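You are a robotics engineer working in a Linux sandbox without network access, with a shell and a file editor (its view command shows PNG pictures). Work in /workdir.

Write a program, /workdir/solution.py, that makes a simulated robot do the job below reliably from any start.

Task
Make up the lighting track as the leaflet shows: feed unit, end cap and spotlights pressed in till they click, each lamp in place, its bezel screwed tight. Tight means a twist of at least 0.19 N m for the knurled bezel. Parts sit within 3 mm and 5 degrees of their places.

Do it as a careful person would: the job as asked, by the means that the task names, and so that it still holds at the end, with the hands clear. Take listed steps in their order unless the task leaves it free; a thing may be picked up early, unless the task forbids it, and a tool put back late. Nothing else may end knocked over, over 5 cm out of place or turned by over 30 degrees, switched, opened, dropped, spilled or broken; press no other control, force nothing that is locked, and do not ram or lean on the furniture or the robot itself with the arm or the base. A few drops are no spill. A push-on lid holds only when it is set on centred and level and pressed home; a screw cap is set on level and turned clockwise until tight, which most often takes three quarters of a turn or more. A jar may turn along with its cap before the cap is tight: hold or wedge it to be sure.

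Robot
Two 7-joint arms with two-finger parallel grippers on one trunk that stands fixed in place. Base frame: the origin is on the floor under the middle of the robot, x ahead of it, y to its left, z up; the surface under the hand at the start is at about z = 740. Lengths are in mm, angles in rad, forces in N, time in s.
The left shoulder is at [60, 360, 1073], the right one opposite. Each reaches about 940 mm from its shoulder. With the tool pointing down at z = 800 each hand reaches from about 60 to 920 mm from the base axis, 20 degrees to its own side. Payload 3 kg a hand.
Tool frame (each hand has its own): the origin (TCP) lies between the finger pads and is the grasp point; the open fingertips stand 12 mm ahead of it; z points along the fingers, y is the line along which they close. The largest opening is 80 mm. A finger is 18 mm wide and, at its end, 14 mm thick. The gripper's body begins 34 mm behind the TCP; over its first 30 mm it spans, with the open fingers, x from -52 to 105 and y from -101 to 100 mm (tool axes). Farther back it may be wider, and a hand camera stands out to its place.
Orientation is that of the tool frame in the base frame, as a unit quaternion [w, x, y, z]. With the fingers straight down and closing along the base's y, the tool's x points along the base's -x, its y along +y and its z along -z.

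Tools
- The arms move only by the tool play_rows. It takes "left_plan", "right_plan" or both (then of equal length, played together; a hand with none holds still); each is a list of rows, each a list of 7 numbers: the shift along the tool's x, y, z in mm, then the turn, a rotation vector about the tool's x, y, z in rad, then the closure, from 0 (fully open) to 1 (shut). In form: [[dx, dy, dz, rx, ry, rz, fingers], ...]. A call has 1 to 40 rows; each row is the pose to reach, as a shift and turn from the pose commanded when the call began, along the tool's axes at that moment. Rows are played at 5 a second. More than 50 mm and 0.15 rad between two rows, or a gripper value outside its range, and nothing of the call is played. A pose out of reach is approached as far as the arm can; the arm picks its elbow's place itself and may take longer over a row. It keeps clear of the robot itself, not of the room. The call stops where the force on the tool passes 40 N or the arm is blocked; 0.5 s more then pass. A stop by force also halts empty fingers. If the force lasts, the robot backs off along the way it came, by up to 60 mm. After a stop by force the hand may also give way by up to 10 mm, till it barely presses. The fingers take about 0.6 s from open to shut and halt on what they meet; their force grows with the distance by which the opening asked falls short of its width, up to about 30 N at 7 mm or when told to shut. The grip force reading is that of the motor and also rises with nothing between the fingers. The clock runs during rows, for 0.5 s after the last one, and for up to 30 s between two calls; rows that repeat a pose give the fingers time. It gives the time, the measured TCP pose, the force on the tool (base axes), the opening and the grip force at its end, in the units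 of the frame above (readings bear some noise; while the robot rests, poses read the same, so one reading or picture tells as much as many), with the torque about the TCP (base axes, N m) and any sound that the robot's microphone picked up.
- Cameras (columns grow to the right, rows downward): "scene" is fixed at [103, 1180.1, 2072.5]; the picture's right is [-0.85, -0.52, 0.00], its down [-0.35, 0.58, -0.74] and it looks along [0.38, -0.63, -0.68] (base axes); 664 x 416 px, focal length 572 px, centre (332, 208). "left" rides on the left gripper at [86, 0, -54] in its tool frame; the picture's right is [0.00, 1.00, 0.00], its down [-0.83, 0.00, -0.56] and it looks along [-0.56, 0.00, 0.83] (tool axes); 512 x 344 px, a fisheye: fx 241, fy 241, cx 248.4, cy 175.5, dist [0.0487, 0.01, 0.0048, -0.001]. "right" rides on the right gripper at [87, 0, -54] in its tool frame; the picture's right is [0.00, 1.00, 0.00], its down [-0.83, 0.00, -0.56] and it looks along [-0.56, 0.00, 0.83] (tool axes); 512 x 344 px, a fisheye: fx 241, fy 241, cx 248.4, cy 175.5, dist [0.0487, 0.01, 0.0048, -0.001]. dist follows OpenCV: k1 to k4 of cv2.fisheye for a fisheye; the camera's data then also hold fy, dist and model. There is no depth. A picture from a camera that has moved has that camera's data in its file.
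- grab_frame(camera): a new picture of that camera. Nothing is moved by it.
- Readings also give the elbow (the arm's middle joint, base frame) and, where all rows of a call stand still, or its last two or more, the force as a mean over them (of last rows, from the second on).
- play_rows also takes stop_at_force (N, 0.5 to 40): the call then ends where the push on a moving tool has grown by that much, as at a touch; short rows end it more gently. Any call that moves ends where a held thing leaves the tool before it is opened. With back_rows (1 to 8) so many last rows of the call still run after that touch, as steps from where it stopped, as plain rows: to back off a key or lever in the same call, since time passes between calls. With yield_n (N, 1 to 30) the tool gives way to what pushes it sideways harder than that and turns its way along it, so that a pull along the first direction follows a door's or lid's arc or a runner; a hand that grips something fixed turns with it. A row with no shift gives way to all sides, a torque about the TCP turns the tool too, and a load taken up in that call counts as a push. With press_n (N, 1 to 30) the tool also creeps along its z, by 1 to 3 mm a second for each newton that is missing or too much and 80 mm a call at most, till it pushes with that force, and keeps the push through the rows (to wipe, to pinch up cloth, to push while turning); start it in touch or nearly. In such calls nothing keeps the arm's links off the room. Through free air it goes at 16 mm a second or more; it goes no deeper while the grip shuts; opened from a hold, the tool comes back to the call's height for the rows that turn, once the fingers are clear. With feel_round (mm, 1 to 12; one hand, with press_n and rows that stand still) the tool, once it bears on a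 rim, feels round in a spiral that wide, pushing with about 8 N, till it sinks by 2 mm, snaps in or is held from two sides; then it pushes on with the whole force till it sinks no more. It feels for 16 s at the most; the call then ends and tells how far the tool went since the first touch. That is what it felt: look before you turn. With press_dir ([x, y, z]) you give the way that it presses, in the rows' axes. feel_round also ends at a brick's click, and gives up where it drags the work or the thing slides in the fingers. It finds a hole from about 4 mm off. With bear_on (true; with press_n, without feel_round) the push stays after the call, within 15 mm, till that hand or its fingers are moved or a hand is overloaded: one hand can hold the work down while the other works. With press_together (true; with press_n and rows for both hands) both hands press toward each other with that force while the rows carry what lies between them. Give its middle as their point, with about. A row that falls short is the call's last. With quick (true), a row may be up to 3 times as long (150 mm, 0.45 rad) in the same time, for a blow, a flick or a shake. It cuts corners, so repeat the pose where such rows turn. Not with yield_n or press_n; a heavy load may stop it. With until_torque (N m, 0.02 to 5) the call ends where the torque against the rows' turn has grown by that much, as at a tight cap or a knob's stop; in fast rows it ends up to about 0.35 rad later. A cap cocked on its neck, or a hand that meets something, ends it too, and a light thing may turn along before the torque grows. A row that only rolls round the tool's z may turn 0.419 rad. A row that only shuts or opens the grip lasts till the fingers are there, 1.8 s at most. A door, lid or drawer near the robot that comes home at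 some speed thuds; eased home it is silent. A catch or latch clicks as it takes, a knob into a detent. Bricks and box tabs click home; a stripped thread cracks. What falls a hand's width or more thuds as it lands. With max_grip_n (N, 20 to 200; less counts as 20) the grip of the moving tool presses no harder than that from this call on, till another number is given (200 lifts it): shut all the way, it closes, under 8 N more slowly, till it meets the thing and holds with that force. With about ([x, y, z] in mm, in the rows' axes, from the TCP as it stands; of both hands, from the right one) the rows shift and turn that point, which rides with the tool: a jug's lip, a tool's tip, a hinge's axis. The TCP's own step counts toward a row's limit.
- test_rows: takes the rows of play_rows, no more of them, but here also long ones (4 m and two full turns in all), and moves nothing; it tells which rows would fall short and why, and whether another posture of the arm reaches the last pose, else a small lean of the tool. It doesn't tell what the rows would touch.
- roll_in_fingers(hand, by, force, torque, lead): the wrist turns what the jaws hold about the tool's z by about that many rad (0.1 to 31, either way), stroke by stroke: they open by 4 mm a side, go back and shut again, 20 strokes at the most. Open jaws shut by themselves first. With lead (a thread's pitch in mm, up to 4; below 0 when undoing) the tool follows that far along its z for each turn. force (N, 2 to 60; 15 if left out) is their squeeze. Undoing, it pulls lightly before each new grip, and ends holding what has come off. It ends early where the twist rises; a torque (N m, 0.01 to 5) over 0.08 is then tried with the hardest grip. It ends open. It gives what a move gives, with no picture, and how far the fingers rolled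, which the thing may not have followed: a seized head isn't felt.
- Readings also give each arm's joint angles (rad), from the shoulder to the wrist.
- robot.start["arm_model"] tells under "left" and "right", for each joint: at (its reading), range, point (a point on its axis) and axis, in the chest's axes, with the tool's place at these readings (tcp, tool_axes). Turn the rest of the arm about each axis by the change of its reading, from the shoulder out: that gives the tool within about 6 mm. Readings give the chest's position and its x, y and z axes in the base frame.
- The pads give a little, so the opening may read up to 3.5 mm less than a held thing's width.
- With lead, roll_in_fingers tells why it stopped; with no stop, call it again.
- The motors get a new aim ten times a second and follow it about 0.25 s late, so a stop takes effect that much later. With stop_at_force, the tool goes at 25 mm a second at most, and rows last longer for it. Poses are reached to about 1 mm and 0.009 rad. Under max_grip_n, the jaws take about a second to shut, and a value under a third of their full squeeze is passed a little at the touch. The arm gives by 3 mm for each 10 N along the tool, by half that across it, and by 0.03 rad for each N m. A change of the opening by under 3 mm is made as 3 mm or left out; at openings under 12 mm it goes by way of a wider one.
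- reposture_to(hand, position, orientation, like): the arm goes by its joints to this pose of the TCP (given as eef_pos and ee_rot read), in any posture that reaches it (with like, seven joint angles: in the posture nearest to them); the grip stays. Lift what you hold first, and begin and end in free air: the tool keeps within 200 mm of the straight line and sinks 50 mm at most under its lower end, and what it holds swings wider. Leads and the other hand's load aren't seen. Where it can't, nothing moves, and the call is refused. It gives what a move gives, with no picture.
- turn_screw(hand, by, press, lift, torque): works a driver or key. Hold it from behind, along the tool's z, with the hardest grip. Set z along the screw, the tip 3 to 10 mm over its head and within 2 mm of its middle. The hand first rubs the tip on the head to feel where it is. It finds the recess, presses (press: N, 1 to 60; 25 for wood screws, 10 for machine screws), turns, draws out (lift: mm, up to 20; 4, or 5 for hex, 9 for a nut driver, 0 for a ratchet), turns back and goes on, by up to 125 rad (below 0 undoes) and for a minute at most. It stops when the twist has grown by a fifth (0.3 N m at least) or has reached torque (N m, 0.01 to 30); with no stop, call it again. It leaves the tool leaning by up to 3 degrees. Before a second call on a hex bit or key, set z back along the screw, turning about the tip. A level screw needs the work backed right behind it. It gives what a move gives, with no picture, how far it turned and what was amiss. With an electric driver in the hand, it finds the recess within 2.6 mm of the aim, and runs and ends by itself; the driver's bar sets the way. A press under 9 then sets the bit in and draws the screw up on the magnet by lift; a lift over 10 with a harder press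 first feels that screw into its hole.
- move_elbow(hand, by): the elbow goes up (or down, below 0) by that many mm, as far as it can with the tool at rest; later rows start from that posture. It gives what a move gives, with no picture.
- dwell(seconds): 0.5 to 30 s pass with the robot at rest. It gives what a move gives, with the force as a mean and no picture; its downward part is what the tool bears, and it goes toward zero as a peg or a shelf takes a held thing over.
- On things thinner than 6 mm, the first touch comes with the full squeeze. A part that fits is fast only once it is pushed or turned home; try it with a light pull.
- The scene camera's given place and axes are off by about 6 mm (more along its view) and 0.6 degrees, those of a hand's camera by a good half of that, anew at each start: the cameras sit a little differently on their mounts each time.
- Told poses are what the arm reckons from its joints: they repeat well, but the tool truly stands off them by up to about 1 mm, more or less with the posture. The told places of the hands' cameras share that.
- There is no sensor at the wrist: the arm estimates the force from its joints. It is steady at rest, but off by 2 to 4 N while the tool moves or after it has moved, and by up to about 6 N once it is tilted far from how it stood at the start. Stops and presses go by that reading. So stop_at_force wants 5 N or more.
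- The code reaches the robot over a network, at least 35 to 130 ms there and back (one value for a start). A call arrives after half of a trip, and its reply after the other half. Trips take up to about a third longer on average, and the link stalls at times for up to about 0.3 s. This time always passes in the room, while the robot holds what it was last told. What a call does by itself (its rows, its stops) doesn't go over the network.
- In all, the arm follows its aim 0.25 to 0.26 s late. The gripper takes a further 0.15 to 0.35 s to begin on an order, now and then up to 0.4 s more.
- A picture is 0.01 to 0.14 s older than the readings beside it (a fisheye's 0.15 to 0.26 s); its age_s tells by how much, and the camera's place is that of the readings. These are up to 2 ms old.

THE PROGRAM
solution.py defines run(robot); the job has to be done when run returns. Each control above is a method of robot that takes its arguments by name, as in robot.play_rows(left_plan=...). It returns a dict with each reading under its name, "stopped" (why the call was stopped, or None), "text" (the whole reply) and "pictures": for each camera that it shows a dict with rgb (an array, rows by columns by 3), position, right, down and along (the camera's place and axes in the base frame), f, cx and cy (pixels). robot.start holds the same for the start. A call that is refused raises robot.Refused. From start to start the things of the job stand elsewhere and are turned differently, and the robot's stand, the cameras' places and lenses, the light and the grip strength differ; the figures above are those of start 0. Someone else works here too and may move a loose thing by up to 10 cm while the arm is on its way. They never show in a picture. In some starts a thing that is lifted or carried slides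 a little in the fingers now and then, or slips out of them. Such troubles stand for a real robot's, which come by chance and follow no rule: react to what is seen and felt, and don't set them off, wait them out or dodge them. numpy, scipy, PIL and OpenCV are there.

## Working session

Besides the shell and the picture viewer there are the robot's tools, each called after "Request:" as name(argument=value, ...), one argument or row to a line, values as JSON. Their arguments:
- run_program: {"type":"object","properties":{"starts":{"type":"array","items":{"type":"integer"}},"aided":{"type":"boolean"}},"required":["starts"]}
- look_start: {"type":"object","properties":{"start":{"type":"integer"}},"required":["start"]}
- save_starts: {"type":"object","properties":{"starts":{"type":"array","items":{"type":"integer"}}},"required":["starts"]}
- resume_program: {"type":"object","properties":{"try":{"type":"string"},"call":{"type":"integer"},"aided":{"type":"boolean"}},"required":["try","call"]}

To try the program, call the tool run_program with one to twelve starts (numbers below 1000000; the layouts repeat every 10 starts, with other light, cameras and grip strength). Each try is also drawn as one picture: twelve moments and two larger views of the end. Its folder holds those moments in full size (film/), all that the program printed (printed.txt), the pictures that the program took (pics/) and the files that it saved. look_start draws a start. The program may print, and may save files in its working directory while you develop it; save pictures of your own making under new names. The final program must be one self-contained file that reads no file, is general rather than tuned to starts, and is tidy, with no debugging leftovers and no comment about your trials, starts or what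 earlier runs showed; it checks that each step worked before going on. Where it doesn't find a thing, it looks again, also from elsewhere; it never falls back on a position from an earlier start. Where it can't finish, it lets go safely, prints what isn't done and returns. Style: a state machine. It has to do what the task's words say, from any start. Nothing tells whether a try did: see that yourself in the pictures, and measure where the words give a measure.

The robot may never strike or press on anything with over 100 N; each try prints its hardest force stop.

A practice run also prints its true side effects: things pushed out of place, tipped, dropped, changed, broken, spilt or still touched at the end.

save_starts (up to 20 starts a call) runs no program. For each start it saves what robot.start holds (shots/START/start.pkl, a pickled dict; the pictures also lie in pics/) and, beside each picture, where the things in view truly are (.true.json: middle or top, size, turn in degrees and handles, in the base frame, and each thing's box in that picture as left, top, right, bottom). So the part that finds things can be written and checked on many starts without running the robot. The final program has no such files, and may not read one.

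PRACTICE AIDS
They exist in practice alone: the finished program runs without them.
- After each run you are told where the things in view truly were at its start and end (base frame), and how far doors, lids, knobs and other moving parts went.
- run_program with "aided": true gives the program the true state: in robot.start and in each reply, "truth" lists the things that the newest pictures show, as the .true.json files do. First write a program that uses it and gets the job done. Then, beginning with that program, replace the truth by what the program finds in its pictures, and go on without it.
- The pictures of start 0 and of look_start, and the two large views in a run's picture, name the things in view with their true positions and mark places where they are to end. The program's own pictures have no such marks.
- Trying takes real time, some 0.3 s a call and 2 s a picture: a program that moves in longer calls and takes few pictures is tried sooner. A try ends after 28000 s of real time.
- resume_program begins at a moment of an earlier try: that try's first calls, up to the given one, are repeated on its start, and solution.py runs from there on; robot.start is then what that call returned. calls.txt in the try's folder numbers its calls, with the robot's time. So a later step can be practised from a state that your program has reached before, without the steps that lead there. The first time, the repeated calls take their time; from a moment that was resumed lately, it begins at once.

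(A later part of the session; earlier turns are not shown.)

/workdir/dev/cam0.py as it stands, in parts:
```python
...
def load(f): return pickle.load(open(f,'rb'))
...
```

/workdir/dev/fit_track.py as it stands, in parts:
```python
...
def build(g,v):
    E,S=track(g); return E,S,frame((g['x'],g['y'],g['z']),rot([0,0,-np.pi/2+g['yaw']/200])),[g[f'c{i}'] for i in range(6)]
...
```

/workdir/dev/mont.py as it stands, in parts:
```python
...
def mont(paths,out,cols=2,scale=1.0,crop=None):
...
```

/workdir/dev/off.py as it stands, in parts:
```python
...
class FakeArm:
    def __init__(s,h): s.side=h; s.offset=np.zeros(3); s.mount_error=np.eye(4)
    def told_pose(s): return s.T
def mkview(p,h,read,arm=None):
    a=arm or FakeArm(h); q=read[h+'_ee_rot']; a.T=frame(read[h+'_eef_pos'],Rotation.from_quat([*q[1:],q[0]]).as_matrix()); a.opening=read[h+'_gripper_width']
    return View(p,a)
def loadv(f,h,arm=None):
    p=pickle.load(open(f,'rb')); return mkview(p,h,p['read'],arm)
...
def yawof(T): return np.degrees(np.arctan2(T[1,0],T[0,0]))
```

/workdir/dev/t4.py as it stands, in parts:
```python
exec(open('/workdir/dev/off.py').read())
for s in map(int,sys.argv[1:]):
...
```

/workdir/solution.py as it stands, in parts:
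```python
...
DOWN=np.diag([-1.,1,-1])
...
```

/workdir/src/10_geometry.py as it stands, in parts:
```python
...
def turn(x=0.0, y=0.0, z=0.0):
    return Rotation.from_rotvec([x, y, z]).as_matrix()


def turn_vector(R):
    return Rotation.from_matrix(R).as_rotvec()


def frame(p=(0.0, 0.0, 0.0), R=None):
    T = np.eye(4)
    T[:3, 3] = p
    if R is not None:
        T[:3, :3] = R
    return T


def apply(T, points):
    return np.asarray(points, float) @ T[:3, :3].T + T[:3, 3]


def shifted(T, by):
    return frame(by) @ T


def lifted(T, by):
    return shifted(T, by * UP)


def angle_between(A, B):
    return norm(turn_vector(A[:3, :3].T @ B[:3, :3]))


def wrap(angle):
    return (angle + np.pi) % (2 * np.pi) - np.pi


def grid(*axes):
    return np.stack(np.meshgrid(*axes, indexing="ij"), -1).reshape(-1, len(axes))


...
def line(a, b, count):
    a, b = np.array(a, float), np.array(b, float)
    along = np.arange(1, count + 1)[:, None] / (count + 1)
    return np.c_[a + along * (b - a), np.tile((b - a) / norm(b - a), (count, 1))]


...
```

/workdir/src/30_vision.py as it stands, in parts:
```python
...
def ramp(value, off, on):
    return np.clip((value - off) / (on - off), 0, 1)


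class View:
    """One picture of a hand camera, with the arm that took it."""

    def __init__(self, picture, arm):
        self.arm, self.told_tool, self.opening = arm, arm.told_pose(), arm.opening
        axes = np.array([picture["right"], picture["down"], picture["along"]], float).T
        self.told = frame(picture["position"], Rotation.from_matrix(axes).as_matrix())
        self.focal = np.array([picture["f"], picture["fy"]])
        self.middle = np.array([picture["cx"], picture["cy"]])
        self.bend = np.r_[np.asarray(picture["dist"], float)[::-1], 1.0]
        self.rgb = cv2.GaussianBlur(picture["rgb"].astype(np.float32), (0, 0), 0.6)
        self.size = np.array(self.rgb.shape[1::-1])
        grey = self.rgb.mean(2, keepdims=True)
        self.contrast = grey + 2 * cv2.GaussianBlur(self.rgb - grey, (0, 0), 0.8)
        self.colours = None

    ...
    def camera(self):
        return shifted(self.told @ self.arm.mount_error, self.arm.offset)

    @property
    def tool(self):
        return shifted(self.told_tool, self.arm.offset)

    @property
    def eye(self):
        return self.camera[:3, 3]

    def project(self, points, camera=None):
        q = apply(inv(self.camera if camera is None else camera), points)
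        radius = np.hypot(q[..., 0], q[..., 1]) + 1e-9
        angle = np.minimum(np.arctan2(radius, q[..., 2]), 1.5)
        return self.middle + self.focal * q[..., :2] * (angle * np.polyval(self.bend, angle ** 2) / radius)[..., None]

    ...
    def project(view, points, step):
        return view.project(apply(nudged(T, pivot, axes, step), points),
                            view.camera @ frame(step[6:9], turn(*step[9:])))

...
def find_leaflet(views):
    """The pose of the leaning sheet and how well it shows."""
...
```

View /workdir/start0/pics/000_scene.png

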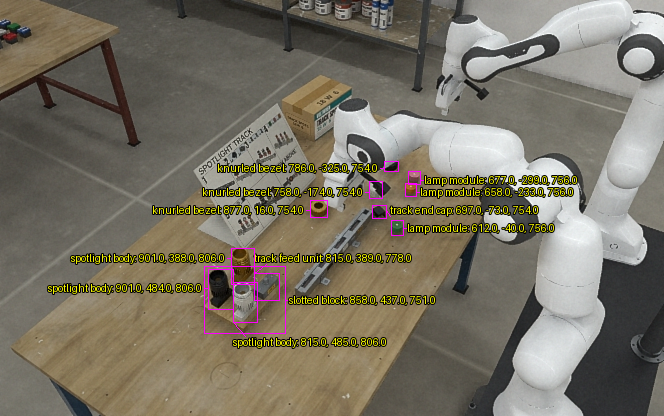

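View /workdir/start0/pics/000_left.png

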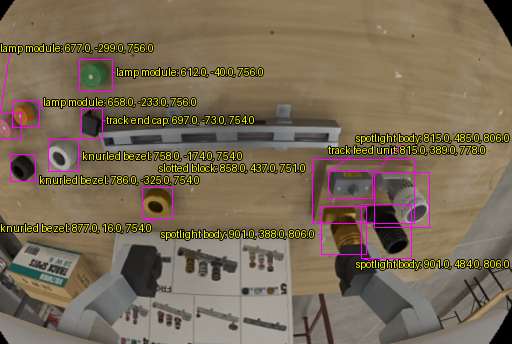

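```bash
cd /workdir; df -h . | tail -1; python3 - <<'E'
import pickle,numpy as np
for s in range(0,24):
    d=pickle.load(open(f'shots/{s}/start.pkl','rb'))
    print(s,d['chest position'],d['left_eef_pos'],d['left_ee_rot'],d['right_eef_pos'],d['left_joint angles'][6])
print(d.keys()); print(d['arm_model']['left'])
E
cat runs/010_start1/calls.txt | tail -5; ls runs/008_start1 | head -30; ls runs/008_start1/pics | head -4
```

```text
/dev/vda        252G  1.6G   80G   2% /
0 [-0.0, -0.0, 1072.9] [650.1, 203.3, 1062.5] [0.0, 0.001, 1.0, 0.0] [598.8, -339.5, 1067.6] 0.271
1 [-0.1, -0.0, 1073.1] [551.7, 158.8, 1066.4] [0.0, 0.001, 1.0, 0.0] [450.2, -321.2, 1062.4] 0.382
2 [0.0, 0.0, 1073.0] [634.5, 190.8, 1014.8] [0.0, 0.0, 1.0, 0.0] [578.9, -389.4, 1024.2] 0.302
3 [0.2, 0.2, 1073.1] [515.6, 219.1, 1044.0] [0.0, 0.0, 1.0, 0.0] [602.1, -196.6, 1075.8] 0.284
4 [-0.0, -0.0, 1073.0] [649.7, 215.9, 1017.9] [0.0, 0.0, 1.0, 0.0] [480.5, -323.0, 1076.6] 0.255
5 [-0.0, -0.1, 1072.9] [528.9, 138.9, 991.3] [0.0, 0.0, 1.0, 0.0] [535.0, -298.5, 1015.7] 0.442
6 [-0.2, 0.1, 1073.1] [444.8, 297.4, 1009.6] [-0.001, -0.001, 1.0, 0.0] [564.8, -170.5, 992.1] 0.129
7 [0.1, -0.2, 1073.0] [562.0, 99.5, 1074.4] [0.0, 0.0, 1.0, 0.001] [518.7, -322.5, 1072.4] 0.483
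8 [-0.2, 0.0, 1072.9] [625.1, 127.0, 999.7] [0.0, 0.0, 1.0, 0.0] [513.1, -280.5, 1024.9] 0.408
9 [-0.0, -0.1, 1072.9] [522.1, 191.7, 1073.0] [-0.001, 0.001, 1.0, 0.0] [473.2, -243.5, 1078.8] 0.335
10 [-0.1, 0.1, 1073.1] [661.6, 122.9, 1028.7] [0.0, 0.0, 1.0, 0.0] [564.7, -360.9, 1089.7] 0.389
11 [0.0, -0.0, 1073.1] [589.2, 169.6, 995.5] [0.0, -0.001, 1.0, 0.0] [605.6, -347.1, 1075.3] 0.361
12 [-0.1, 0.0, 1073.2] [671.9, 188.1, 1078.2] [0.0, 0.0, 1.0, 0.0] [429.1, -289.3, 1098.1] 0.286
13 [-0.3, -0.0, 1072.8] [587.0, 252.0, 1010.3] [-0.001, 0.0, 1.0, 0.0] [549.9, -285.6, 1020.5] 0.206
14 [0.1, -0.0, 1073.1] [617.8, 194.4, 1000.5] [-0.001, 0.0, 1.0, 0.0] [601.3, -313.8, 1094.3] 0.302
15 [-0.1, -0.2, 1072.9] [497.7, 149.8, 994.2] [0.0, 0.0, 1.0, 0.0] [560.6, -365.1, 1062.0] 0.44
16 [-0.1, 0.1, 1073.0] [570.7, 336.4, 1076.5] [0.0, 0.0, 1.0, 0.0] [533.5, -96.0, 1076.1] 0.04
17 [-0.1, -0.0, 1072.9] [605.4, 227.5, 1002.0] [0.0, 0.0, 1.0, 0.0] [473.2, -280.1, 1049.5] 0.246
18 [0.2, -0.1, 1073.0] [516.2, 126.4, 1023.7] [0.0, 0.0, 1.0, 0.0] [595.9, -318.5, 1080.2] 0.468
19 [0.2, -0.2, 1073.1] [562.4, 142.7, 1016.8] [0.0, 0.0, 1.0, 0.0] [591.3, -301.9, 994.7] 0.412
20 [-0.0, -0.1, 1072.8] [562.2, 144.8, 1040.4] [-0.002, -0.001, 1.0, 0.0] [594.0, -336.8, 1078.6] 0.407
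21 [0.0, -0.2, 1073.1] [544.0, 177.3, 1070.5] [0.0, 0.0, 1.0, 0.0] [465.2, -333.3, 991.1] 0.356
22 [-0.1, -0.0, 1073.0] [582.1, 171.2, 1011.8] [0.0, 0.0, 1.0, 0.0] [438.8, -273.3, 1001.9] 0.358
23 [0.2, 0.1, 1073.0] [580.3, 242.4, 998.2] [0.0, 0.0, 1.0, 0.0] [490.0, -229.7, 1095.8] 0.225
dict_keys(['stopped', 'text', 'clock', 'left_eef_pos', 'left_ee_rot', 'left_wrist_force', 'left_moment', 'left_gripper_width', 'left_grasp_force', 'left_joint angles', 'left_elbow', 'right_eef_pos', 'right_ee_rot', 'right_wrist_force', 'right_moment', 'right_gripper_width', 'right_grasp_force', 'right_joint angles', 'right_elbow', 'chest position', 'chest axes', 'pictures', 'arm_model'])
{'at': [0.14312, 0.04311, 0.07976, 2.21517, -0.00506, 0.88296, 0.22585], 'range': [[-2.86234, 2.86234], [-1.72788, 1.72788], [-2.86234, 2.86234], [0.10472, 3.03687], [-2.86234, 2.86234], [-0.57596, 3.12414], [-3.64774, 2.07694]], 'point': [[60.0, 360.0, 0.0], [60.0, 360.0, 0.0], [73.5, 358.1, 315.7], [153.9, 339.8, 312.2], [494.2, 262.0, 132.3], [494.2, 262.0, 132.3], [580.0, 242.3, 25.3]], 'axis': [[0.0, 0.0, -1.0], [0.1427, 0.9898, 0.0], [-0.0427, 0.0062, -0.9991], [0.2211, 0.9753, -0.0034], [-0.7533, 0.173, 0.6345], [0.2242, 0.9745, 0.0004], [-0.0005, -0.0003, 1.0]], 'slides': [False, False, False, False, False, False, False], 'tcp': [580.1, 242.4, -74.7], 'tool_axes': [[-1.0, 0.0002, -0.0005], [0.0002, 1.0, 0.0004], [0.0005, 0.0003, -1.0]]}
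137 284.2 s play_rows
138 285.8 s play_rows
139 287.4 s play_rows
140 288.9 s play_rows
141 289.0 s grab_frame
bez_held.pkl
bez_held.png
bez_on.pkl
bez_on.png
bez_over.pkl
bez_over.png
calls.txt
cap_held.pkl
cap_held.png
cap_in.pkl
cap_in.png
cap_over.pkl
cap_over.png
film
film.png
lamp_held.pkl
lamp_held.png
lamp_in.pkl
lamp_in.png
lamp_over.pkl
lamp_over.png
pics
printed.txt
solution.py
white_held.pkl
white_held.png
000_left.json
000_left.png
000_right.json
000_right.png
```

```bash
cd /workdir; python3 - <<'E'
import re
p='src/30_vision.py'; s=open(p).read()
s=s.replace("self.arm, self.told_tool, self.opening = arm, arm.told_pose(), arm.opening","self.arm, self.tool, self.opening = arm, arm.pose, arm.opening")
s=s.replace('''        axes = np.array([picture["right"], picture["down"], picture["along"]], float).T
        self.told = frame(picture["position"], Rotation.from_matrix(axes).as_matrix())
''','''        self.told = told_camera(picture)
''')
s=s.replace('''        return shifted(self.told @ self.arm.mount_error, self.arm.offset)

    @property
    def tool(self):
        return shifted(self.told_tool, self.arm.offset)
''','''        return self.told @ self.arm.mount_error
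''')
s=s.replace('''class View:''','''def told_camera(picture):
    axes = np.array([picture["right"], picture["down"], picture["along"]], float).T
    return frame(picture["position"], Rotation.from_matrix(axes).as_matrix())


class View:''')
open(p,'w').write(s)
p='dev/off.py'; s=open(p).read()
s=s.replace("s.offset=np.zeros(3); ","").replace("    def told_pose(s): return s.T\n","").replace("a.T=frame","a.pose=frame")
open(p,'w').write(s)
E
cat > src/40_motion.py <<'E'
# ---------------------------------------------------------------------------- the arms

FULL_OPENING = 80.0
WRIST_BACK, WRIST_ASIDE, WRIST_RADIUS = 207.0, 88.0, 70.0     # the wrist joint, seen from the TCP
LONGEST_REACH = 704.0                                         # from the shoulder to the wrist
TOUCH = 6.0


class Setback(Exception):
    """A step that did not work."""


def attitude(yaw, lean=(0.0, 0.0)):
    """The tool's axes when it is turned about the vertical and then leant about the base's x and y."""
    return turn(*lean) @ turn(z=yaw) @ DOWN


def tilt_of(T):
    return np.arccos(np.clip(-T[..., 2, 2], -1, 1))


class Arm:
    def __init__(self, robot, side):
        self.robot, self.side, self.reading = robot, side, robot.start
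        model = robot.start["arm_model"][side]
        self.shoulder = np.add(robot.start["chest position"], model["point"][0])
        self.roll_range = np.array(model["range"][-1])
        self.lens = inv(self.pose) @ told_camera(robot.start["pictures"][side])
        self.mount_error = np.eye(4)
        self.closure = 0.0
        self.sounds = []

    # -- readings

    def read(self, name):
        return self.reading[f"{self.side}_{name}"]

    @property
    def pose(self):
        return frame(self.read("eef_pos"), Rotation.from_quat(np.roll(self.read("ee_rot"), -1)).as_matrix())

    @property
    def opening(self):
        return self.read("gripper_width")

    def look(self):
        return View(self.robot.grab_frame(camera=self.side)["pictures"][self.side], self)

    # -- what the arm can do; these take one tool pose or a stack of them

    def wrist(self, T):
        """Where the wrist joint is."""
        along = T[..., :3, 2]
        flange = T[..., :3, 3] - WRIST_BACK * along
        out = flange - self.shoulder
        out = out - along * (out * along).sum(-1, keepdims=True)
        return flange - WRIST_ASIDE * out / norm(out, axis=-1, keepdims=True)

    def bearing(self, T):
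        out = T[..., :2, 3] - self.shoulder[:2]
        return np.arctan2(out[..., 1], out[..., 0])

    def roll(self, T):
        """About how far the last joint is turned."""
        yaw = np.arctan2(-T[..., 1, 0] - T[..., 0, 1], T[..., 1, 1] - T[..., 0, 0])
        return wrap(yaw - self.bearing(T) - self.roll_range.mean()) + self.roll_range.mean()

    def strain(self, T):
        """How awkward a pose is; inf where it is out of reach."""
        reach, roll, tilt = norm(self.wrist(T) - self.shoulder, axis=-1), self.roll(T), tilt_of(T)
        possible = ((reach < LONGEST_REACH) & (reach > 250) & (tilt < 1.1)
                    & (roll > self.roll_range[0] + 0.25) & (roll < self.roll_range[1] - 0.25))
        return np.where(possible, tilt + tilt ** 2 + 0.1 * np.abs(roll) + 0.3 * ramp(reach, 680, LONGEST_REACH), np.inf)

    def aimed(self, target, distance, roll=0.0, pitch=0.0):
        """The tool pose from which the camera looks at a target."""
        R = turn(z=self.bearing(frame(target)) + roll) @ turn(y=-pitch) @ DOWN
        return frame(target - R @ apply(self.lens, (0, 0, distance)), R)

    def glide(self, A, B, stride=40.0):
        """Poses that ease from A to B without winding the last joint past its stops."""
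        ends = []
        for T in (A, B):
            axis = np.cross(-UP, T[:3, 2])[:2]
            ends.append(np.r_[T[:3, 3], self.bearing(T) + self.roll(T), axis * tilt_of(T) / (norm(axis) + 1e-12)])
        change = ends[1] - ends[0]
        count = int(np.ceil(1.5 * max(norm(change[:3]) / stride, (abs(change[3]) + norm(change[4:])) / 0.12, 1e-3)))
        share = np.arange(1, count + 1) / count
        return [frame(p[:3], attitude(p[3], p[4:])) for p in ends[0] + np.outer(share ** 2 * (3 - 2 * share), change)]

    # -- moves

    def command(self, name, **arguments):
        try:
            self.reading = getattr(self.robot, name)(**arguments)
        except self.robot.Refused as refusal:
            raise Setback(f"the robot refused a move ({refusal})") from refusal
        self.sounds += [line for line in self.reading["text"].splitlines() if line.startswith("heard")]
        return self.reading["stopped"]

    def play(self, poses, **options):
        """One call with a row for each pose; returns why it stopped early, if it did."""
        steps = inv(self.pose) @ np.array(poses)
        rows = [np.r_[step[:3, 3], turn_vector(step[:3, :3]), self.closure].tolist() for step in steps]
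        return self.command("play_rows", **{f"{self.side}_plan": rows}, **options)

    def follow(self, poses):
        """Go through free air, in as many calls as it takes."""
        poses = list(poses) + [poses[-1]] * 2
        while poses:
            count = 1
            while count < min(len(poses), 40) and angle_between(self.pose, poses[count]) < 2.0:
                count += 1
            stopped = self.play(poses[:count])
            if stopped:
                raise Setback(f"the {self.side} arm was stopped ({stopped})")
            poses = poses[count:]

    def move(self, T, stride=40.0):
        self.follow(self.glide(self.pose, T, stride))

    def settle(self, T, lever=30.0):
        """Work off what a move has left over, as felt at a point that lies lever from the TCP."""
        for _ in range(3):
            if norm(self.pose[:3, 3] - T[:3, 3]) + lever * angle_between(self.pose, T) < 0.5:
                break
            self.move(T)

    def feel_down(self, depth, force=TOUCH, stride=2.0):
        """Sink slowly by up to depth; True if something was met on the way."""
        count = int(np.clip(np.ceil(depth / stride), 1, 40))
        return bool(self.play([lifted(self.pose, -depth * (k + 1) / count) for k in range(count)], stop_at_force=force))

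    def press_down(self, force, rows, **options):
        return self.play([self.pose] * rows, press_n=force, press_dir=(-self.pose[2, :3]).tolist(), **options)

    def set_opening(self, opening, move=True):
        self.closure = float(np.clip(1 - opening / FULL_OPENING, 0, 1))
        if move:
            self.play([self.pose] * 3)
E
cat > dev/build.py <<'E'
import sys,glob
# build.py [extra files...]  -> solution.py
core=''.join(open(f).read().rstrip('\n')+'\n\n\n' for f in sorted(glob.glob('/workdir/src/[1-9]*.py'))).rstrip('\n')+'\n'
open('/workdir/solution.py','w').write(core+''.join('\n\n'+open(f).read() for f in sys.argv[1:]))
E
cat > dev/exp6.py <<'E'
import pickle
def run(robot):
    L,R=Arm(robot,'left'),Arm(robot,'right'); out=[]
    def snap(a,tag):
        r=robot.grab_frame(camera=a.side); p=dict(r['pictures'][a.side]); p['truth']=r.get('truth'); p['read']={k:v for k,v in a.reading.items() if k not in('pictures','truth')}
        pickle.dump(p,open(tag+'.pkl','wb')); print(tag,a.pose[:3,3],a.roll(a.pose),a.read('joint angles')[6],a.reading['clock'])
    R.move(frame((600,-230,1060),DOWN)); snap(R,'r0')
    R.move(frame((420,-450,1060),DOWN))
    L.move(frame((600,130,1060),DOWN)); snap(L,'l0')
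    L.move(frame((700,180,1030),turn(y=-.6)@DOWN)); snap(L,'l1')
    L.move(frame((680,450,1060),DOWN)); snap(L,'l2')
E
python3 dev/build.py dev/exp6.py
```

```text
(no output)
```

Request:
run_program(
  starts=[10,11,12,13,14,15,16,17,18,19],
  aided=true,
)

```text
start 10: the program ran to its end; ended at 13 s after 9 calls; force stops 0; side effects: none; picture: runs/012_start10/film.png
truly, at the start (base frame, mm): lamp module middle [658.0, -232.0, 756.0], turned -94.0 degrees; lamp module middle [677.0, -299.0, 756.0], turned -120.0 degrees; lamp module middle [612.0, -39.0, 756.0], turned -120.0 degrees; track feed unit middle [815.0, 389.0, 778.0], turned -90.0 degrees; track end cap middle [697.0, -73.0, 754.0], turned -115.0 degrees; spotlight body middle [901.0, 485.0, 806.0], turned -90.0 degrees; knurled bezel middle [786.0, -325.0, 754.0], turned -93.0 degrees; spotlight body middle [815.0, 485.0, 806.0], turned -90.0 degrees; knurled bezel middle [758.0, -174.0, 754.0], turned -96.0 degrees; spotlight body middle [901.0, 389.0, 806.0], turned -90.0 degrees; knurled bezel middle [877.0, 16.0, 754.0], turned -73.0 degrees
truly, at the end (base frame, mm): lamp module middle [658.0, -232.0, 756.0], turned -94.0 degrees; lamp module middle [677.0, -299.0, 756.0], turned -120.0 degrees; lamp module middle [612.0, -39.0, 756.0], turned -120.0 degrees; track feed unit middle [815.0, 389.0, 778.0], turned -90.0 degrees; track end cap middle [697.0, -73.0, 754.0], turned -115.0 degrees; spotlight body middle [901.0, 485.0, 806.0], turned -90.0 degrees; knurled bezel middle [786.0, -325.0, 754.0], turned -93.0 degrees; spotlight body middle [815.0, 485.0, 806.0], turned -90.0 degrees; knurled bezel middle [758.0, -174.0, 754.0], turned -96.0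 degrees; spotlight body middle [901.0, 389.0, 806.0], turned -90.0 degrees; knurled bezel middle [877.0, 16.0, 754.0], turned -73.0 degrees; slotted block middle [858.0, 437.0, 751.0], turned -90.0 degrees
r0 [ 600.1 -229.7 1059.6] -0.23651094757753466 0.241 2.2
l0 [ 599.6  130.2 1059.7] 0.40269821831085917 0.41 7.0
l1 [ 700.3  179.7 1029.9] 0.2766754814429033 0.702 9.6
l2 [ 680.   450.5 1061.5] -0.1467631515713128 -0.162 12.9

start 11: the program ran to its end; ended at 13 s after 9 calls; force stops 0; side effects: none; picture: runs/012_start11/film.png
truly, at the start (base frame, mm): lamp module middle [594.0, -140.0, 756.0], turned -64.0 degrees; lamp module middle [701.0, -229.0, 756.0], turned -83.0 degrees; lamp module middle [675.0, -68.0, 756.0], turned -63.0 degrees; track feed unit middle [684.0, 442.0, 778.0], turned -70.0 degrees; track end cap middle [841.0, -5.0, 754.0], turned -113.0 degrees; spotlight body middle [731.0, 562.0, 806.0], turned -70.0 degrees; knurled bezel middle [728.0, -318.0, 754.0], turned -88.0 degrees; spotlight body middle [651.0, 532.0, 806.0], turned -70.0 degrees; knurled bezel middle [703.0, -146.0, 754.0], turned -74.0 degrees; spotlight body middle [765.0, 472.0, 806.0], turned -70.0 degrees; knurled bezel middle [808.0, -136.0, 754.0], turned -75.0 degrees; slotted block middle [708.0, 502.0, 751.0], turned -70.0 degrees
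truly, at the end (base frame, mm): lamp module middle [594.0, -140.0, 756.0], turned -64.0 degrees; lamp module middle [701.0, -229.0, 756.0], turned -83.0 degrees; lamp module middle [675.0, -68.0, 756.0], turned -63.0 degrees; track feed unit middle [684.0, 442.0, 778.0], turned -70.0 degrees; track end cap middle [841.0, -5.0, 754.0], turned -113.0 degrees; spotlight body middle [731.0, 562.0, 806.0], turned -70.0 degrees; knurled bezel middle [728.0, -318.0, 754.0], turned -88.0 degrees; spotlight body middle [651.0, 532.0, 806.0], turned -70.0 degrees; knurled bezel middle [703.0, -146.0, 754.0], turned -74.0 degrees; spotlight body middle [765.0, 472.0, 806.0], turned -70.0 degrees; knurled bezel middle [808.0, -136.0, 754.0], turned -75.0 degrees; slotted block middle [708.0, 502.0, 751.0], turned -70.0 degrees
r0 [ 599.8 -229.7 1059.9] -0.23885479663115916 0.241 2.0
l0 [ 599.7  130.5 1059.8] 0.40207072982465153 0.419 7.0
l1 [ 700.1  179.1 1030. ] 0.27124077316398765 0.733 9.7
l2 [ 679.3  450.5 1059.7] -0.1411056534095465 -0.145 13.1

start 12: the program ran to its end; ended at 14 s after 9 calls; force stops 0; side effects: none; picture: runs/012_start12/film.png
truly, at the start (base frame, mm): lamp module middle [599.0, -76.0, 756.0], turned -105.0 degrees; lamp module middle [661.0, -252.0, 756.0], turned -56.0 degrees; lamp module middle [700.0, -109.0, 756.0], turned -71.0 degrees; track feed unit middle [750.0, 460.0, 778.0], turned -120.0 degrees; track end cap middle [808.0, 42.0, 754.0], turned -103.0 degrees; spotlight body middle [872.0, 500.0, 806.0], turned -120.0 degrees; knurled bezel middle [818.0, -285.0, 754.0], turned -116.0 degrees; spotlight body middle [798.0, 543.0, 806.0], turned -120.0 degrees; knurled bezel middle [807.0, -197.0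, 754.0], turned -107.0 degrees; spotlight body middle [824.0, 417.0, 806.0], turned -120.0 degrees; knurled bezel middle [801.0, -80.0, 754.0], turned -90.0 degrees
truly, at the end (base frame, mm): lamp module middle [599.0, -76.0, 756.0], turned -105.0 degrees; lamp module middle [661.0, -252.0, 756.0], turned -56.0 degrees; lamp module middle [700.0, -109.0, 756.0], turned -71.0 degrees; track feed unit middle [750.0, 460.0, 778.0], turned -120.0 degrees; track end cap middle [808.0, 42.0, 754.0], turned -103.0 degrees; spotlight body middle [872.0, 500.0, 806.0], turned -120.0 degrees; knurled bezel middle [818.0, -285.0, 754.0], turned -116.0 degrees; spotlight body middle [798.0, 543.0, 806.0], turned -120.0 degrees; knurled bezel middle [807.0, -197.0, 754.0], turned -107.0 degrees; spotlight body middle [824.0, 417.0, 806.0], turned -120.0 degrees; knurled bezel middle [801.0, -80.0, 754.0], turned -90.0 degrees; slotted block middle [811.0, 480.0, 751.0], turned -120.0 degrees
r0 [ 599.8 -229.8 1059.8] -0.23863751605489014 0.241 2.4
l0 [ 599.9  129.9 1059.7] 0.4028113919976599 0.414 7.5
l1 [ 700.   179.9 1030.1] 0.2763657442857843 0.73 10.2
l2 [ 680.8  450.7 1059.9] -0.15105231123571583 -0.161 13.5

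start 13: the program ran to its end; ended at 13 s after 9 calls; force stops 0; side effects: none; picture: runs/012_start13/film.png
truly, at the start (base frame, mm): lamp module middle [647.0, -26.0, 756.0], turned -82.0 degrees; lamp module middle [667.0, -141.0, 756.0], turned -62.0 degrees; lamp module middle [725.0, -48.0, 756.0], turned -76.0 degrees; track feed unit middle [681.0, 528.0, 778.0], turned -53.0 degrees; track end cap middle [809.0, 129.0, 754.0], turned -83.0 degrees; spotlight body middle [692.0, 657.0, 806.0], turned -53.0 degrees; knurled bezel middle [808.0, -204.0, 754.0], turned -79.0 degrees; spotlight body middle [623.0, 605.0, 806.0], turned -53.0 degrees; knurled bezel middle [803.0, -100.0, 754.0], turned -59.0 degrees; spotlight body middle [750.0, 580.0, 806.0], turned -53.0 degrees; knurled bezel middle [817.0, -5.0, 754.0], turned -88.0 degrees; slotted block middle [687.0, 592.0, 751.0], turned -53.0 degrees; leaflet middle [1000.0, 279.0, 873.0], turned -107.0 degrees
truly, at the end (base frame, mm): lamp module middle [647.0, -26.0, 756.0], turned -82.0 degrees; lamp module middle [667.0, -141.0, 756.0], turned -62.0 degrees; lamp module middle [725.0, -48.0, 756.0], turned -76.0 degrees; track feed unit middle [681.0, 528.0, 778.0], turned -53.0 degrees; track end cap middle [809.0, 129.0, 754.0], turned -83.0 degrees; spotlight body middle [692.0, 657.0, 806.0], turned -53.0 degrees; knurled bezel middle [808.0, -204.0, 754.0], turned -79.0 degrees; spotlight body middle [623.0, 605.0, 806.0], turned -53.0 degrees; knurled bezel middle [803.0, -100.0, 754.0], turned -59.0 degrees; spotlight body middle [750.0, 580.0, 806.0], turned -53.0 degrees; knurled bezel middle [817.0, -5.0, 754.0], turned -88.0 degrees; slotted block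 middle [687.0, 592.0, 751.0], turned -53.0 degrees; leaflet middle [1000.0, 279.0, 873.0], turned -107.0 degrees
r0 [ 600.  -230.1 1060.2] -0.23594394758544368 0.239 1.8
l0 [ 599.9  129.9 1059.7] 0.4026778667857327 0.422 7.0
l1 [ 699.9  179.8 1030.5] 0.27228346926529845 0.74 9.7
l2 [ 679.5  450.  1059.1] -0.14020026681184738 -0.143 12.9

start 14: the program ran to its end; ended at 13 s after 9 calls; force stops 0; side effects: none; picture: runs/012_start14/film.png
truly, at the start (base frame, mm): lamp module middle [615.0, -78.0, 756.0], turned -121.0 degrees; lamp module middle [651.0, -289.0, 756.0], turned -58.0 degrees; lamp module middle [713.0, -145.0, 756.0], turned -112.0 degrees; track feed unit middle [742.0, 447.0, 778.0], turned -119.0 degrees; track end cap middle [671.0, -2.0, 754.0], turned -87.0 degrees; spotlight body middle [864.0, 488.0, 806.0], turned -119.0 degrees; knurled bezel middle [773.0, -267.0, 754.0], turned -91.0 degrees; spotlight body middle [789.0, 531.0, 806.0], turned -119.0 degrees; knurled bezel middle [805.0, -181.0, 754.0], turned -94.0 degrees; spotlight body middle [817.0, 405.0, 806.0], turned -119.0 degrees; knurled bezel middle [809.0, -102.0, 754.0], turned -103.0 degrees; slotted block middle [803.0, 468.0, 751.0], turned -119.0 degrees
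truly, at the end (base frame, mm): lamp module middle [615.0, -78.0, 756.0], turned -121.0 degrees; lamp module middle [651.0, -289.0, 756.0], turned -58.0 degrees; lamp module middle [713.0, -145.0, 756.0], turned -112.0 degrees; track feed unit middle [742.0, 447.0, 778.0], turned -119.0 degrees; track end cap middle [671.0, -2.0, 754.0], turned -87.0 degrees; spotlight body middle [864.0, 488.0, 806.0], turned -119.0 degrees; knurled bezel middle [773.0, -267.0, 754.0], turned -91.0 degrees; spotlight body middle [789.0, 531.0, 806.0], turned -119.0 degrees; knurled bezel middle [805.0, -181.0, 754.0], turned -94.0 degrees; spotlight body middle [817.0, 405.0, 806.0], turned -119.0 degrees; knurled bezel middle [809.0, -102.0, 754.0], turned -103.0 degrees; slotted block middle [803.0, 468.0, 751.0], turned -119.0 degrees
r0 [ 600.  -230.  1059.8] -0.2382874068132539 0.241 1.8
l0 [ 599.7  129.6 1060. ] 0.40354902458201725 0.417 7.1
l1 [ 699.7  179.6 1029.9] 0.27700408155295175 0.74 9.9
l2 [ 681.2  450.6 1060. ] -0.1468486259264461 -0.154 13.3

start 15: the program ran to its end; ended at 13 s after 9 calls; force stops 0; side effects: none; picture: runs/012_start15/film.png
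truly, at the start (base frame, mm): lamp module middle [666.0, -199.0, 756.0], turned -71.0 degrees; lamp module middle [731.0, -237.0, 756.0], turned -101.0 degrees; lamp module middle [623.0, -106.0, 756.0], turned -127.0 degrees; track feed unit middle [616.0, 475.0, 778.0], turned -106.0 degrees; track end cap middle [814.0, 90.0, 754.0], turned -82.0 degrees; spotlight body middle [724.0, 545.0, 806.0], turned -106.0 degrees; knurled bezel middle [840.0, -265.0, 754.0], turned -87.0 degrees; spotlight body middle [642.0, 568.0, 806.0], turned -106.0 degrees; knurled bezel middle [804.0, -187.0, 754.0], turned -97.0 degrees; spotlight body middle [698.0, 452.0, 806.0], turned -106.0 degrees; knurled bezel middle [815.0, -88.0, 754.0], turned -70.0 degrees
truly, at the end (base frame, mm): lamp module middle [666.0, -199.0, 756.0], turned -71.0 degrees; lamp module middle [731.0, -237.0, 756.0], turned -101.0 degrees; lamp module middle [623.0, -106.0, 756.0], turned -127.0 degrees; track feed unit middle [616.0, 475.0, 778.0], turned -106.0 degrees; track end cap middle [814.0, 90.0, 754.0], turned -82.0 degrees; spotlight body middle [724.0, 545.0, 806.0], turned -106.0 degrees; knurled bezel middle [840.0, -265.0, 754.0], turned -87.0 degrees; spotlight body middle [642.0, 568.0, 806.0], turned -106.0 degrees; knurled bezel middle [804.0, -187.0, 754.0], turned -97.0 degrees; spotlight body middle [698.0, 452.0, 806.0], turned -106.0 degrees; knurled bezel middle [815.0, -88.0, 754.0], turned -70.0 degrees; slotted block middle [670.0, 510.0, 751.0], turned -106.0 degrees
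r0 [ 600.2 -229.6 1059.6] -0.23716836727751023 0.241 2.2
l0 [ 600.1  129.9 1059.5] 0.4023644494013938 0.408 7.3
l1 [ 699.6  179.8 1030.2] 0.2742896761579816 0.703 10.0
l2 [ 680.8  449.9 1059.3] -0.14210604996467646 -0.161 13.2

start 16: the program ran to its end; ended at 14 s after 9 calls; force stops 0; side effects: none; picture: runs/012_start16/film.png
truly, at the start (base frame, mm): lamp module middle [645.0, 10.0, 756.0], turned -118.0 degrees; lamp module middle [666.0, -77.0, 756.0], turned -74.0 degrees; lamp module middle [586.0, 95.0, 756.0], turned -86.0 degrees; track feed unit middle [567.0, 597.0, 778.0], turned -123.0 degrees; track end cap middle [676.0, 127.0, 754.0], turned -68.0 degrees; spotlight body middle [692.0, 631.0, 806.0], turned -123.0 degrees; knurled bezel middle [802.0, -107.0, 754.0], turned -107.0 degrees; spotlight body middle [620.0, 678.0, 806.0], turned -123.0 degrees; knurled bezel middle [743.0, -12.0, 754.0], turned -58.0 degrees; spotlight body middle [639.0, 550.0, 806.0], turned -123.0 degrees; knurled bezel middle [904.0, 197.0, 754.0], turned -115.0 degrees; slotted block middle [629.0, 614.0, 751.0], turned -123.0 degrees
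truly, at the end (base frame, mm): lamp module middle [645.0, 10.0, 756.0], turned -118.0 degrees; lamp module middle [666.0, -77.0, 756.0], turned -74.0 degrees; lamp module middle [586.0, 95.0, 756.0], turned -86.0 degrees; track feed unit middle [567.0, 597.0, 778.0], turned -123.0 degrees; track end cap middle [676.0, 127.0, 754.0], turned -68.0 degrees; spotlight body middle [692.0, 631.0, 806.0], turned -123.0 degrees; knurled bezel middle [802.0, -107.0, 754.0], turned -107.0 degrees; spotlight body middle [620.0, 678.0, 806.0], turned -123.0 degrees; knurled bezel middle [743.0, -12.0, 754.0], turned -58.0 degrees; spotlight body middle [639.0, 550.0, 806.0], turned -123.0 degrees; knurled bezel middle [904.0, 197.0, 754.0], turned -115.0 degrees; slotted block middle [629.0, 614.0, 751.0], turned -123.0 degrees
r0 [ 599.8 -230.2 1060.1] -0.23576213294115878 0.236 2.2
l0 [ 600.1  129.8 1060.4] 0.402991200509228 0.428 8.0
l1 [ 700.   179.8 1029.8] 0.2745610111896317 0.761 10.6
l2 [ 679.7  450.2 1060.4] -0.14435826850232925 -0.133 13.9

start 17: the program ran to its end; ended at 13 s after 9 calls; force stops 0; side effects: none; picture: runs/012_start17/film.png
truly, at the start (base frame, mm): lamp module middle [607.0, -138.0, 756.0], turned -53.0 degrees; lamp module middle [601.0, -281.0, 756.0], turned -68.0 degrees; lamp module middle [681.0, -122.0, 756.0], turned -66.0 degrees; track feed unit middle [822.0, 433.0, 778.0], turned -105.0 degrees; track end cap middle [823.0, 5.0, 754.0], turned -103.0 degrees; spotlight body middle [931.0, 503.0, 806.0], turned -105.0 degrees; knurled bezel middle [799.0, -312.0, 754.0], turned -71.0 degrees; spotlight body middle [848.0, 526.0, 806.0], turned -105.0 degrees; knurled bezel middle [757.0, -213.0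, 754.0], turned -71.0 degrees; spotlight body middle [905.0, 410.0, 806.0], turned -105.0 degrees; knurled bezel middle [767.0, -92.0, 754.0], turned -78.0 degrees; slotted block middle [876.0, 468.0, 751.0], turned -105.0 degrees
truly, at the end (base frame, mm): lamp module middle [607.0, -138.0, 756.0], turned -53.0 degrees; lamp module middle [601.0, -281.0, 756.0], turned -68.0 degrees; lamp module middle [681.0, -122.0, 756.0], turned -66.0 degrees; track feed unit middle [822.0, 433.0, 778.0], turned -105.0 degrees; track end cap middle [823.0, 5.0, 754.0], turned -103.0 degrees; spotlight body middle [931.0, 503.0, 806.0], turned -105.0 degrees; knurled bezel middle [799.0, -312.0, 754.0], turned -71.0 degrees; spotlight body middle [848.0, 526.0, 806.0], turned -105.0 degrees; knurled bezel middle [757.0, -213.0, 754.0], turned -71.0 degrees; spotlight body middle [905.0, 410.0, 806.0], turned -105.0 degrees; knurled bezel middle [767.0, -92.0, 754.0], turned -78.0 degrees; slotted block middle [876.0, 468.0, 751.0], turned -105.0 degrees
r0 [ 599.9 -229.4 1060.1] -0.2372952379719524 0.241 2.2
l0 [ 600.1  129.8 1059.4] 0.40283454410683905 0.419 7.4
l1 [ 699.4  179.8 1030.7] 0.27675303030509113 0.728 10.0
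l2 [ 680.7  450.  1059.8] -0.14797117381030134 -0.152 13.2

start 18: the program ran to its end; ended at 13 s after 9 calls; force stops 0; side effects: none; picture: runs/012_start18/film.png
truly, at the start (base frame, mm): lamp module middle [685.0, -201.0, 756.0], turned -66.0 degrees; lamp module middle [658.0, -278.0, 756.0], turned -71.0 degrees; lamp module middle [610.0, -134.0, 756.0], turned -73.0 degrees; track feed unit middle [727.0, 411.0, 778.0], turned -111.0 degrees; track end cap middle [830.0, 89.0, 754.0], turned -115.0 degrees; spotlight body middle [842.0, 470.0, 806.0], turned -111.0 degrees; knurled bezel middle [911.0, -151.0, 754.0], turned -127.0 degrees; spotlight body middle [761.0, 501.0, 806.0], turned -111.0 degrees; knurled bezel middle [798.0, -222.0, 754.0], turned -85.0 degrees; spotlight body middle [807.0, 380.0, 806.0], turned -111.0 degrees; knurled bezel middle [794.0, -100.0, 754.0], turned -64.0 degrees
truly, at the end (base frame, mm): lamp module middle [685.0, -201.0, 756.0], turned -66.0 degrees; lamp module middle [658.0, -278.0, 756.0], turned -71.0 degrees; lamp module middle [610.0, -134.0, 756.0], turned -73.0 degrees; track feed unit middle [727.0, 411.0, 778.0], turned -111.0 degrees; track end cap middle [830.0, 89.0, 754.0], turned -115.0 degrees; spotlight body middle [842.0, 470.0, 806.0], turned -111.0 degrees; knurled bezel middle [911.0, -151.0, 754.0], turned -127.0 degrees; spotlight body middle [761.0, 501.0, 806.0], turned -111.0 degrees; knurled bezel middle [798.0, -222.0, 754.0], turned -85.0 degrees; spotlight body middle [807.0, 380.0, 806.0], turned -111.0 degrees; knurled bezel middle [794.0, -100.0, 754.0], turned -64.0 degrees; slotted block middle [784.0, 440.0, 751.0], turned -111.0 degrees
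r0 [ 599.9 -230.3 1059.6] -0.23602146145390046 0.239 1.8
l0 [ 599.9  130.5 1060. ] 0.401913805343427 0.41 6.9
l1 [ 699.9  179.6 1030.4] 0.2747241859703218 0.705 9.6
l2 [ 680.   450.  1058.7] -0.1463582678356632 -0.166 12.8

start 19: the program ran to its end; ended at 13 s after 9 calls; force stops 0; side effects: none; picture: runs/012_start19/film.png
truly, at the start (base frame, mm): lamp module middle [694.0, -201.0, 756.0], turned -115.0 degrees; lamp module middle [614.0, -170.0, 756.0], turned -80.0 degrees; lamp module middle [586.0, -102.0, 756.0], turned -76.0 degrees; track feed unit middle [819.0, 336.0, 778.0], turned -59.0 degrees; track end cap middle [819.0, 120.0, 754.0], turned -109.0 degrees; spotlight body middle [844.0, 463.0, 806.0], turned -59.0 degrees; knurled bezel middle [881.0, -234.0, 754.0], turned -115.0 degrees; spotlight body middle [770.0, 419.0, 806.0], turned -59.0 degrees; knurled bezel middle [767.0, -237.0, 754.0], turned -88.0 degrees; spotlight body middle [893.0, 380.0, 806.0], turned -59.0 degrees; knurled bezel middle [776.0, -128.0, 754.0], turned -90.0 degrees
truly, at the end (base frame, mm): lamp module middle [694.0, -201.0, 756.0], turned -115.0 degrees; lamp module middle [614.0, -170.0, 756.0], turned -80.0 degrees; lamp module middle [586.0, -102.0, 756.0], turned -76.0 degrees; track feed unit middle [819.0, 336.0, 778.0], turned -59.0 degrees; track end cap middle [819.0, 120.0, 754.0], turned -109.0 degrees; spotlight body middle [844.0, 463.0, 806.0], turned -59.0 degrees; knurled bezel middle [881.0, -234.0, 754.0], turned -115.0 degrees; spotlight body middle [770.0, 419.0, 806.0], turned -59.0 degrees; knurled bezel middle [767.0, -237.0, 754.0], turned -88.0 degrees; spotlight body middle [893.0, 380.0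, 806.0], turned -59.0 degrees; knurled bezel middle [776.0, -128.0, 754.0], turned -90.0 degrees; slotted block middle [831.0, 399.0, 751.0], turned -59.0 degrees
r0 [ 599.8 -229.8 1060.1] -0.23911444150483163 0.241 1.8
l0 [ 599.9  130.  1059.4] 0.4025413776121676 0.412 6.8
l1 [ 699.8  180.3 1030.8] 0.27779440119265164 0.723 9.5
l2 [ 681.1  450.5 1060.5] -0.15305228656936176 -0.166 12.8
```

```bash
cd /workdir; ls runs
```

```text
002_start1
003_start0
004_start0
005_start2
006_start1
007_start1
008_start1
009_start1
010_start1
012_start10
012_start11
012_start12
012_start13
012_start14
012_start15
012_start16
012_start17
012_start18
012_start19
```

```bash
cd /workdir; export OMP_NUM_THREADS=1 OPENBLAS_NUM_THREADS=1; cat > dev/t5.py <<'E'
exec(open('/workdir/dev/off.py').read())
ims=[]
for s in range(10,20):
    v=loadv(f'/workdir/runs/012_start{s}/l1.pkl','left'); v0=loadv(f'/workdir/runs/012_start{s}/l0.pkl','left')
    L,q=find_leaflet([v,v0]); print(s,L[:3,3],yawof(L),q)
    g=grid(np.arange(310,-10,-.8),np.arange(-220,220,.8)); P=apply(L,np.c_[g[:,1],0*g[:,0],g[:,0]])
    raw=pickle.load(open(f'/workdir/runs/012_start{s}/l1.pkl','rb'))['rgb']
    ims.append(cv2.remap(raw[...,::-1].copy(),v.project(P).reshape(400,-1,2).astype(np.float32),None,cv2.INTER_CUBIC))
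mont(ims,'/workdir/v/a.png',3,.95)
E
python3 dev/t5.py
```

```text
10 [966.  89. 740.] -91.14591559026167 0.8150210538879037
11 [952. 119. 740.] -106.04281826366307 0.8732332652434707
12 [924.  35. 740.] -103.75098708313978 0.8141085188835859
13 [901. 304. 740.] -107.18873385392472 0.7693256996672062
14 [930. 109. 740.] -109.480565034448 0.8648965023458004
15 [904.  67. 740.] -94.58366236104662 0.8680953765287995
16 [999. 218. 740.] -98.02140913183155 0.7059234688513709
17 [924. 112. 740.] -83.12450645843013 0.7678664726249735
18 [1036.   71.  740.] -73.95718173633698 0.7360764895856846
19 [980. 256. 740.] -85.41633763895344 0.6762339296671724
```

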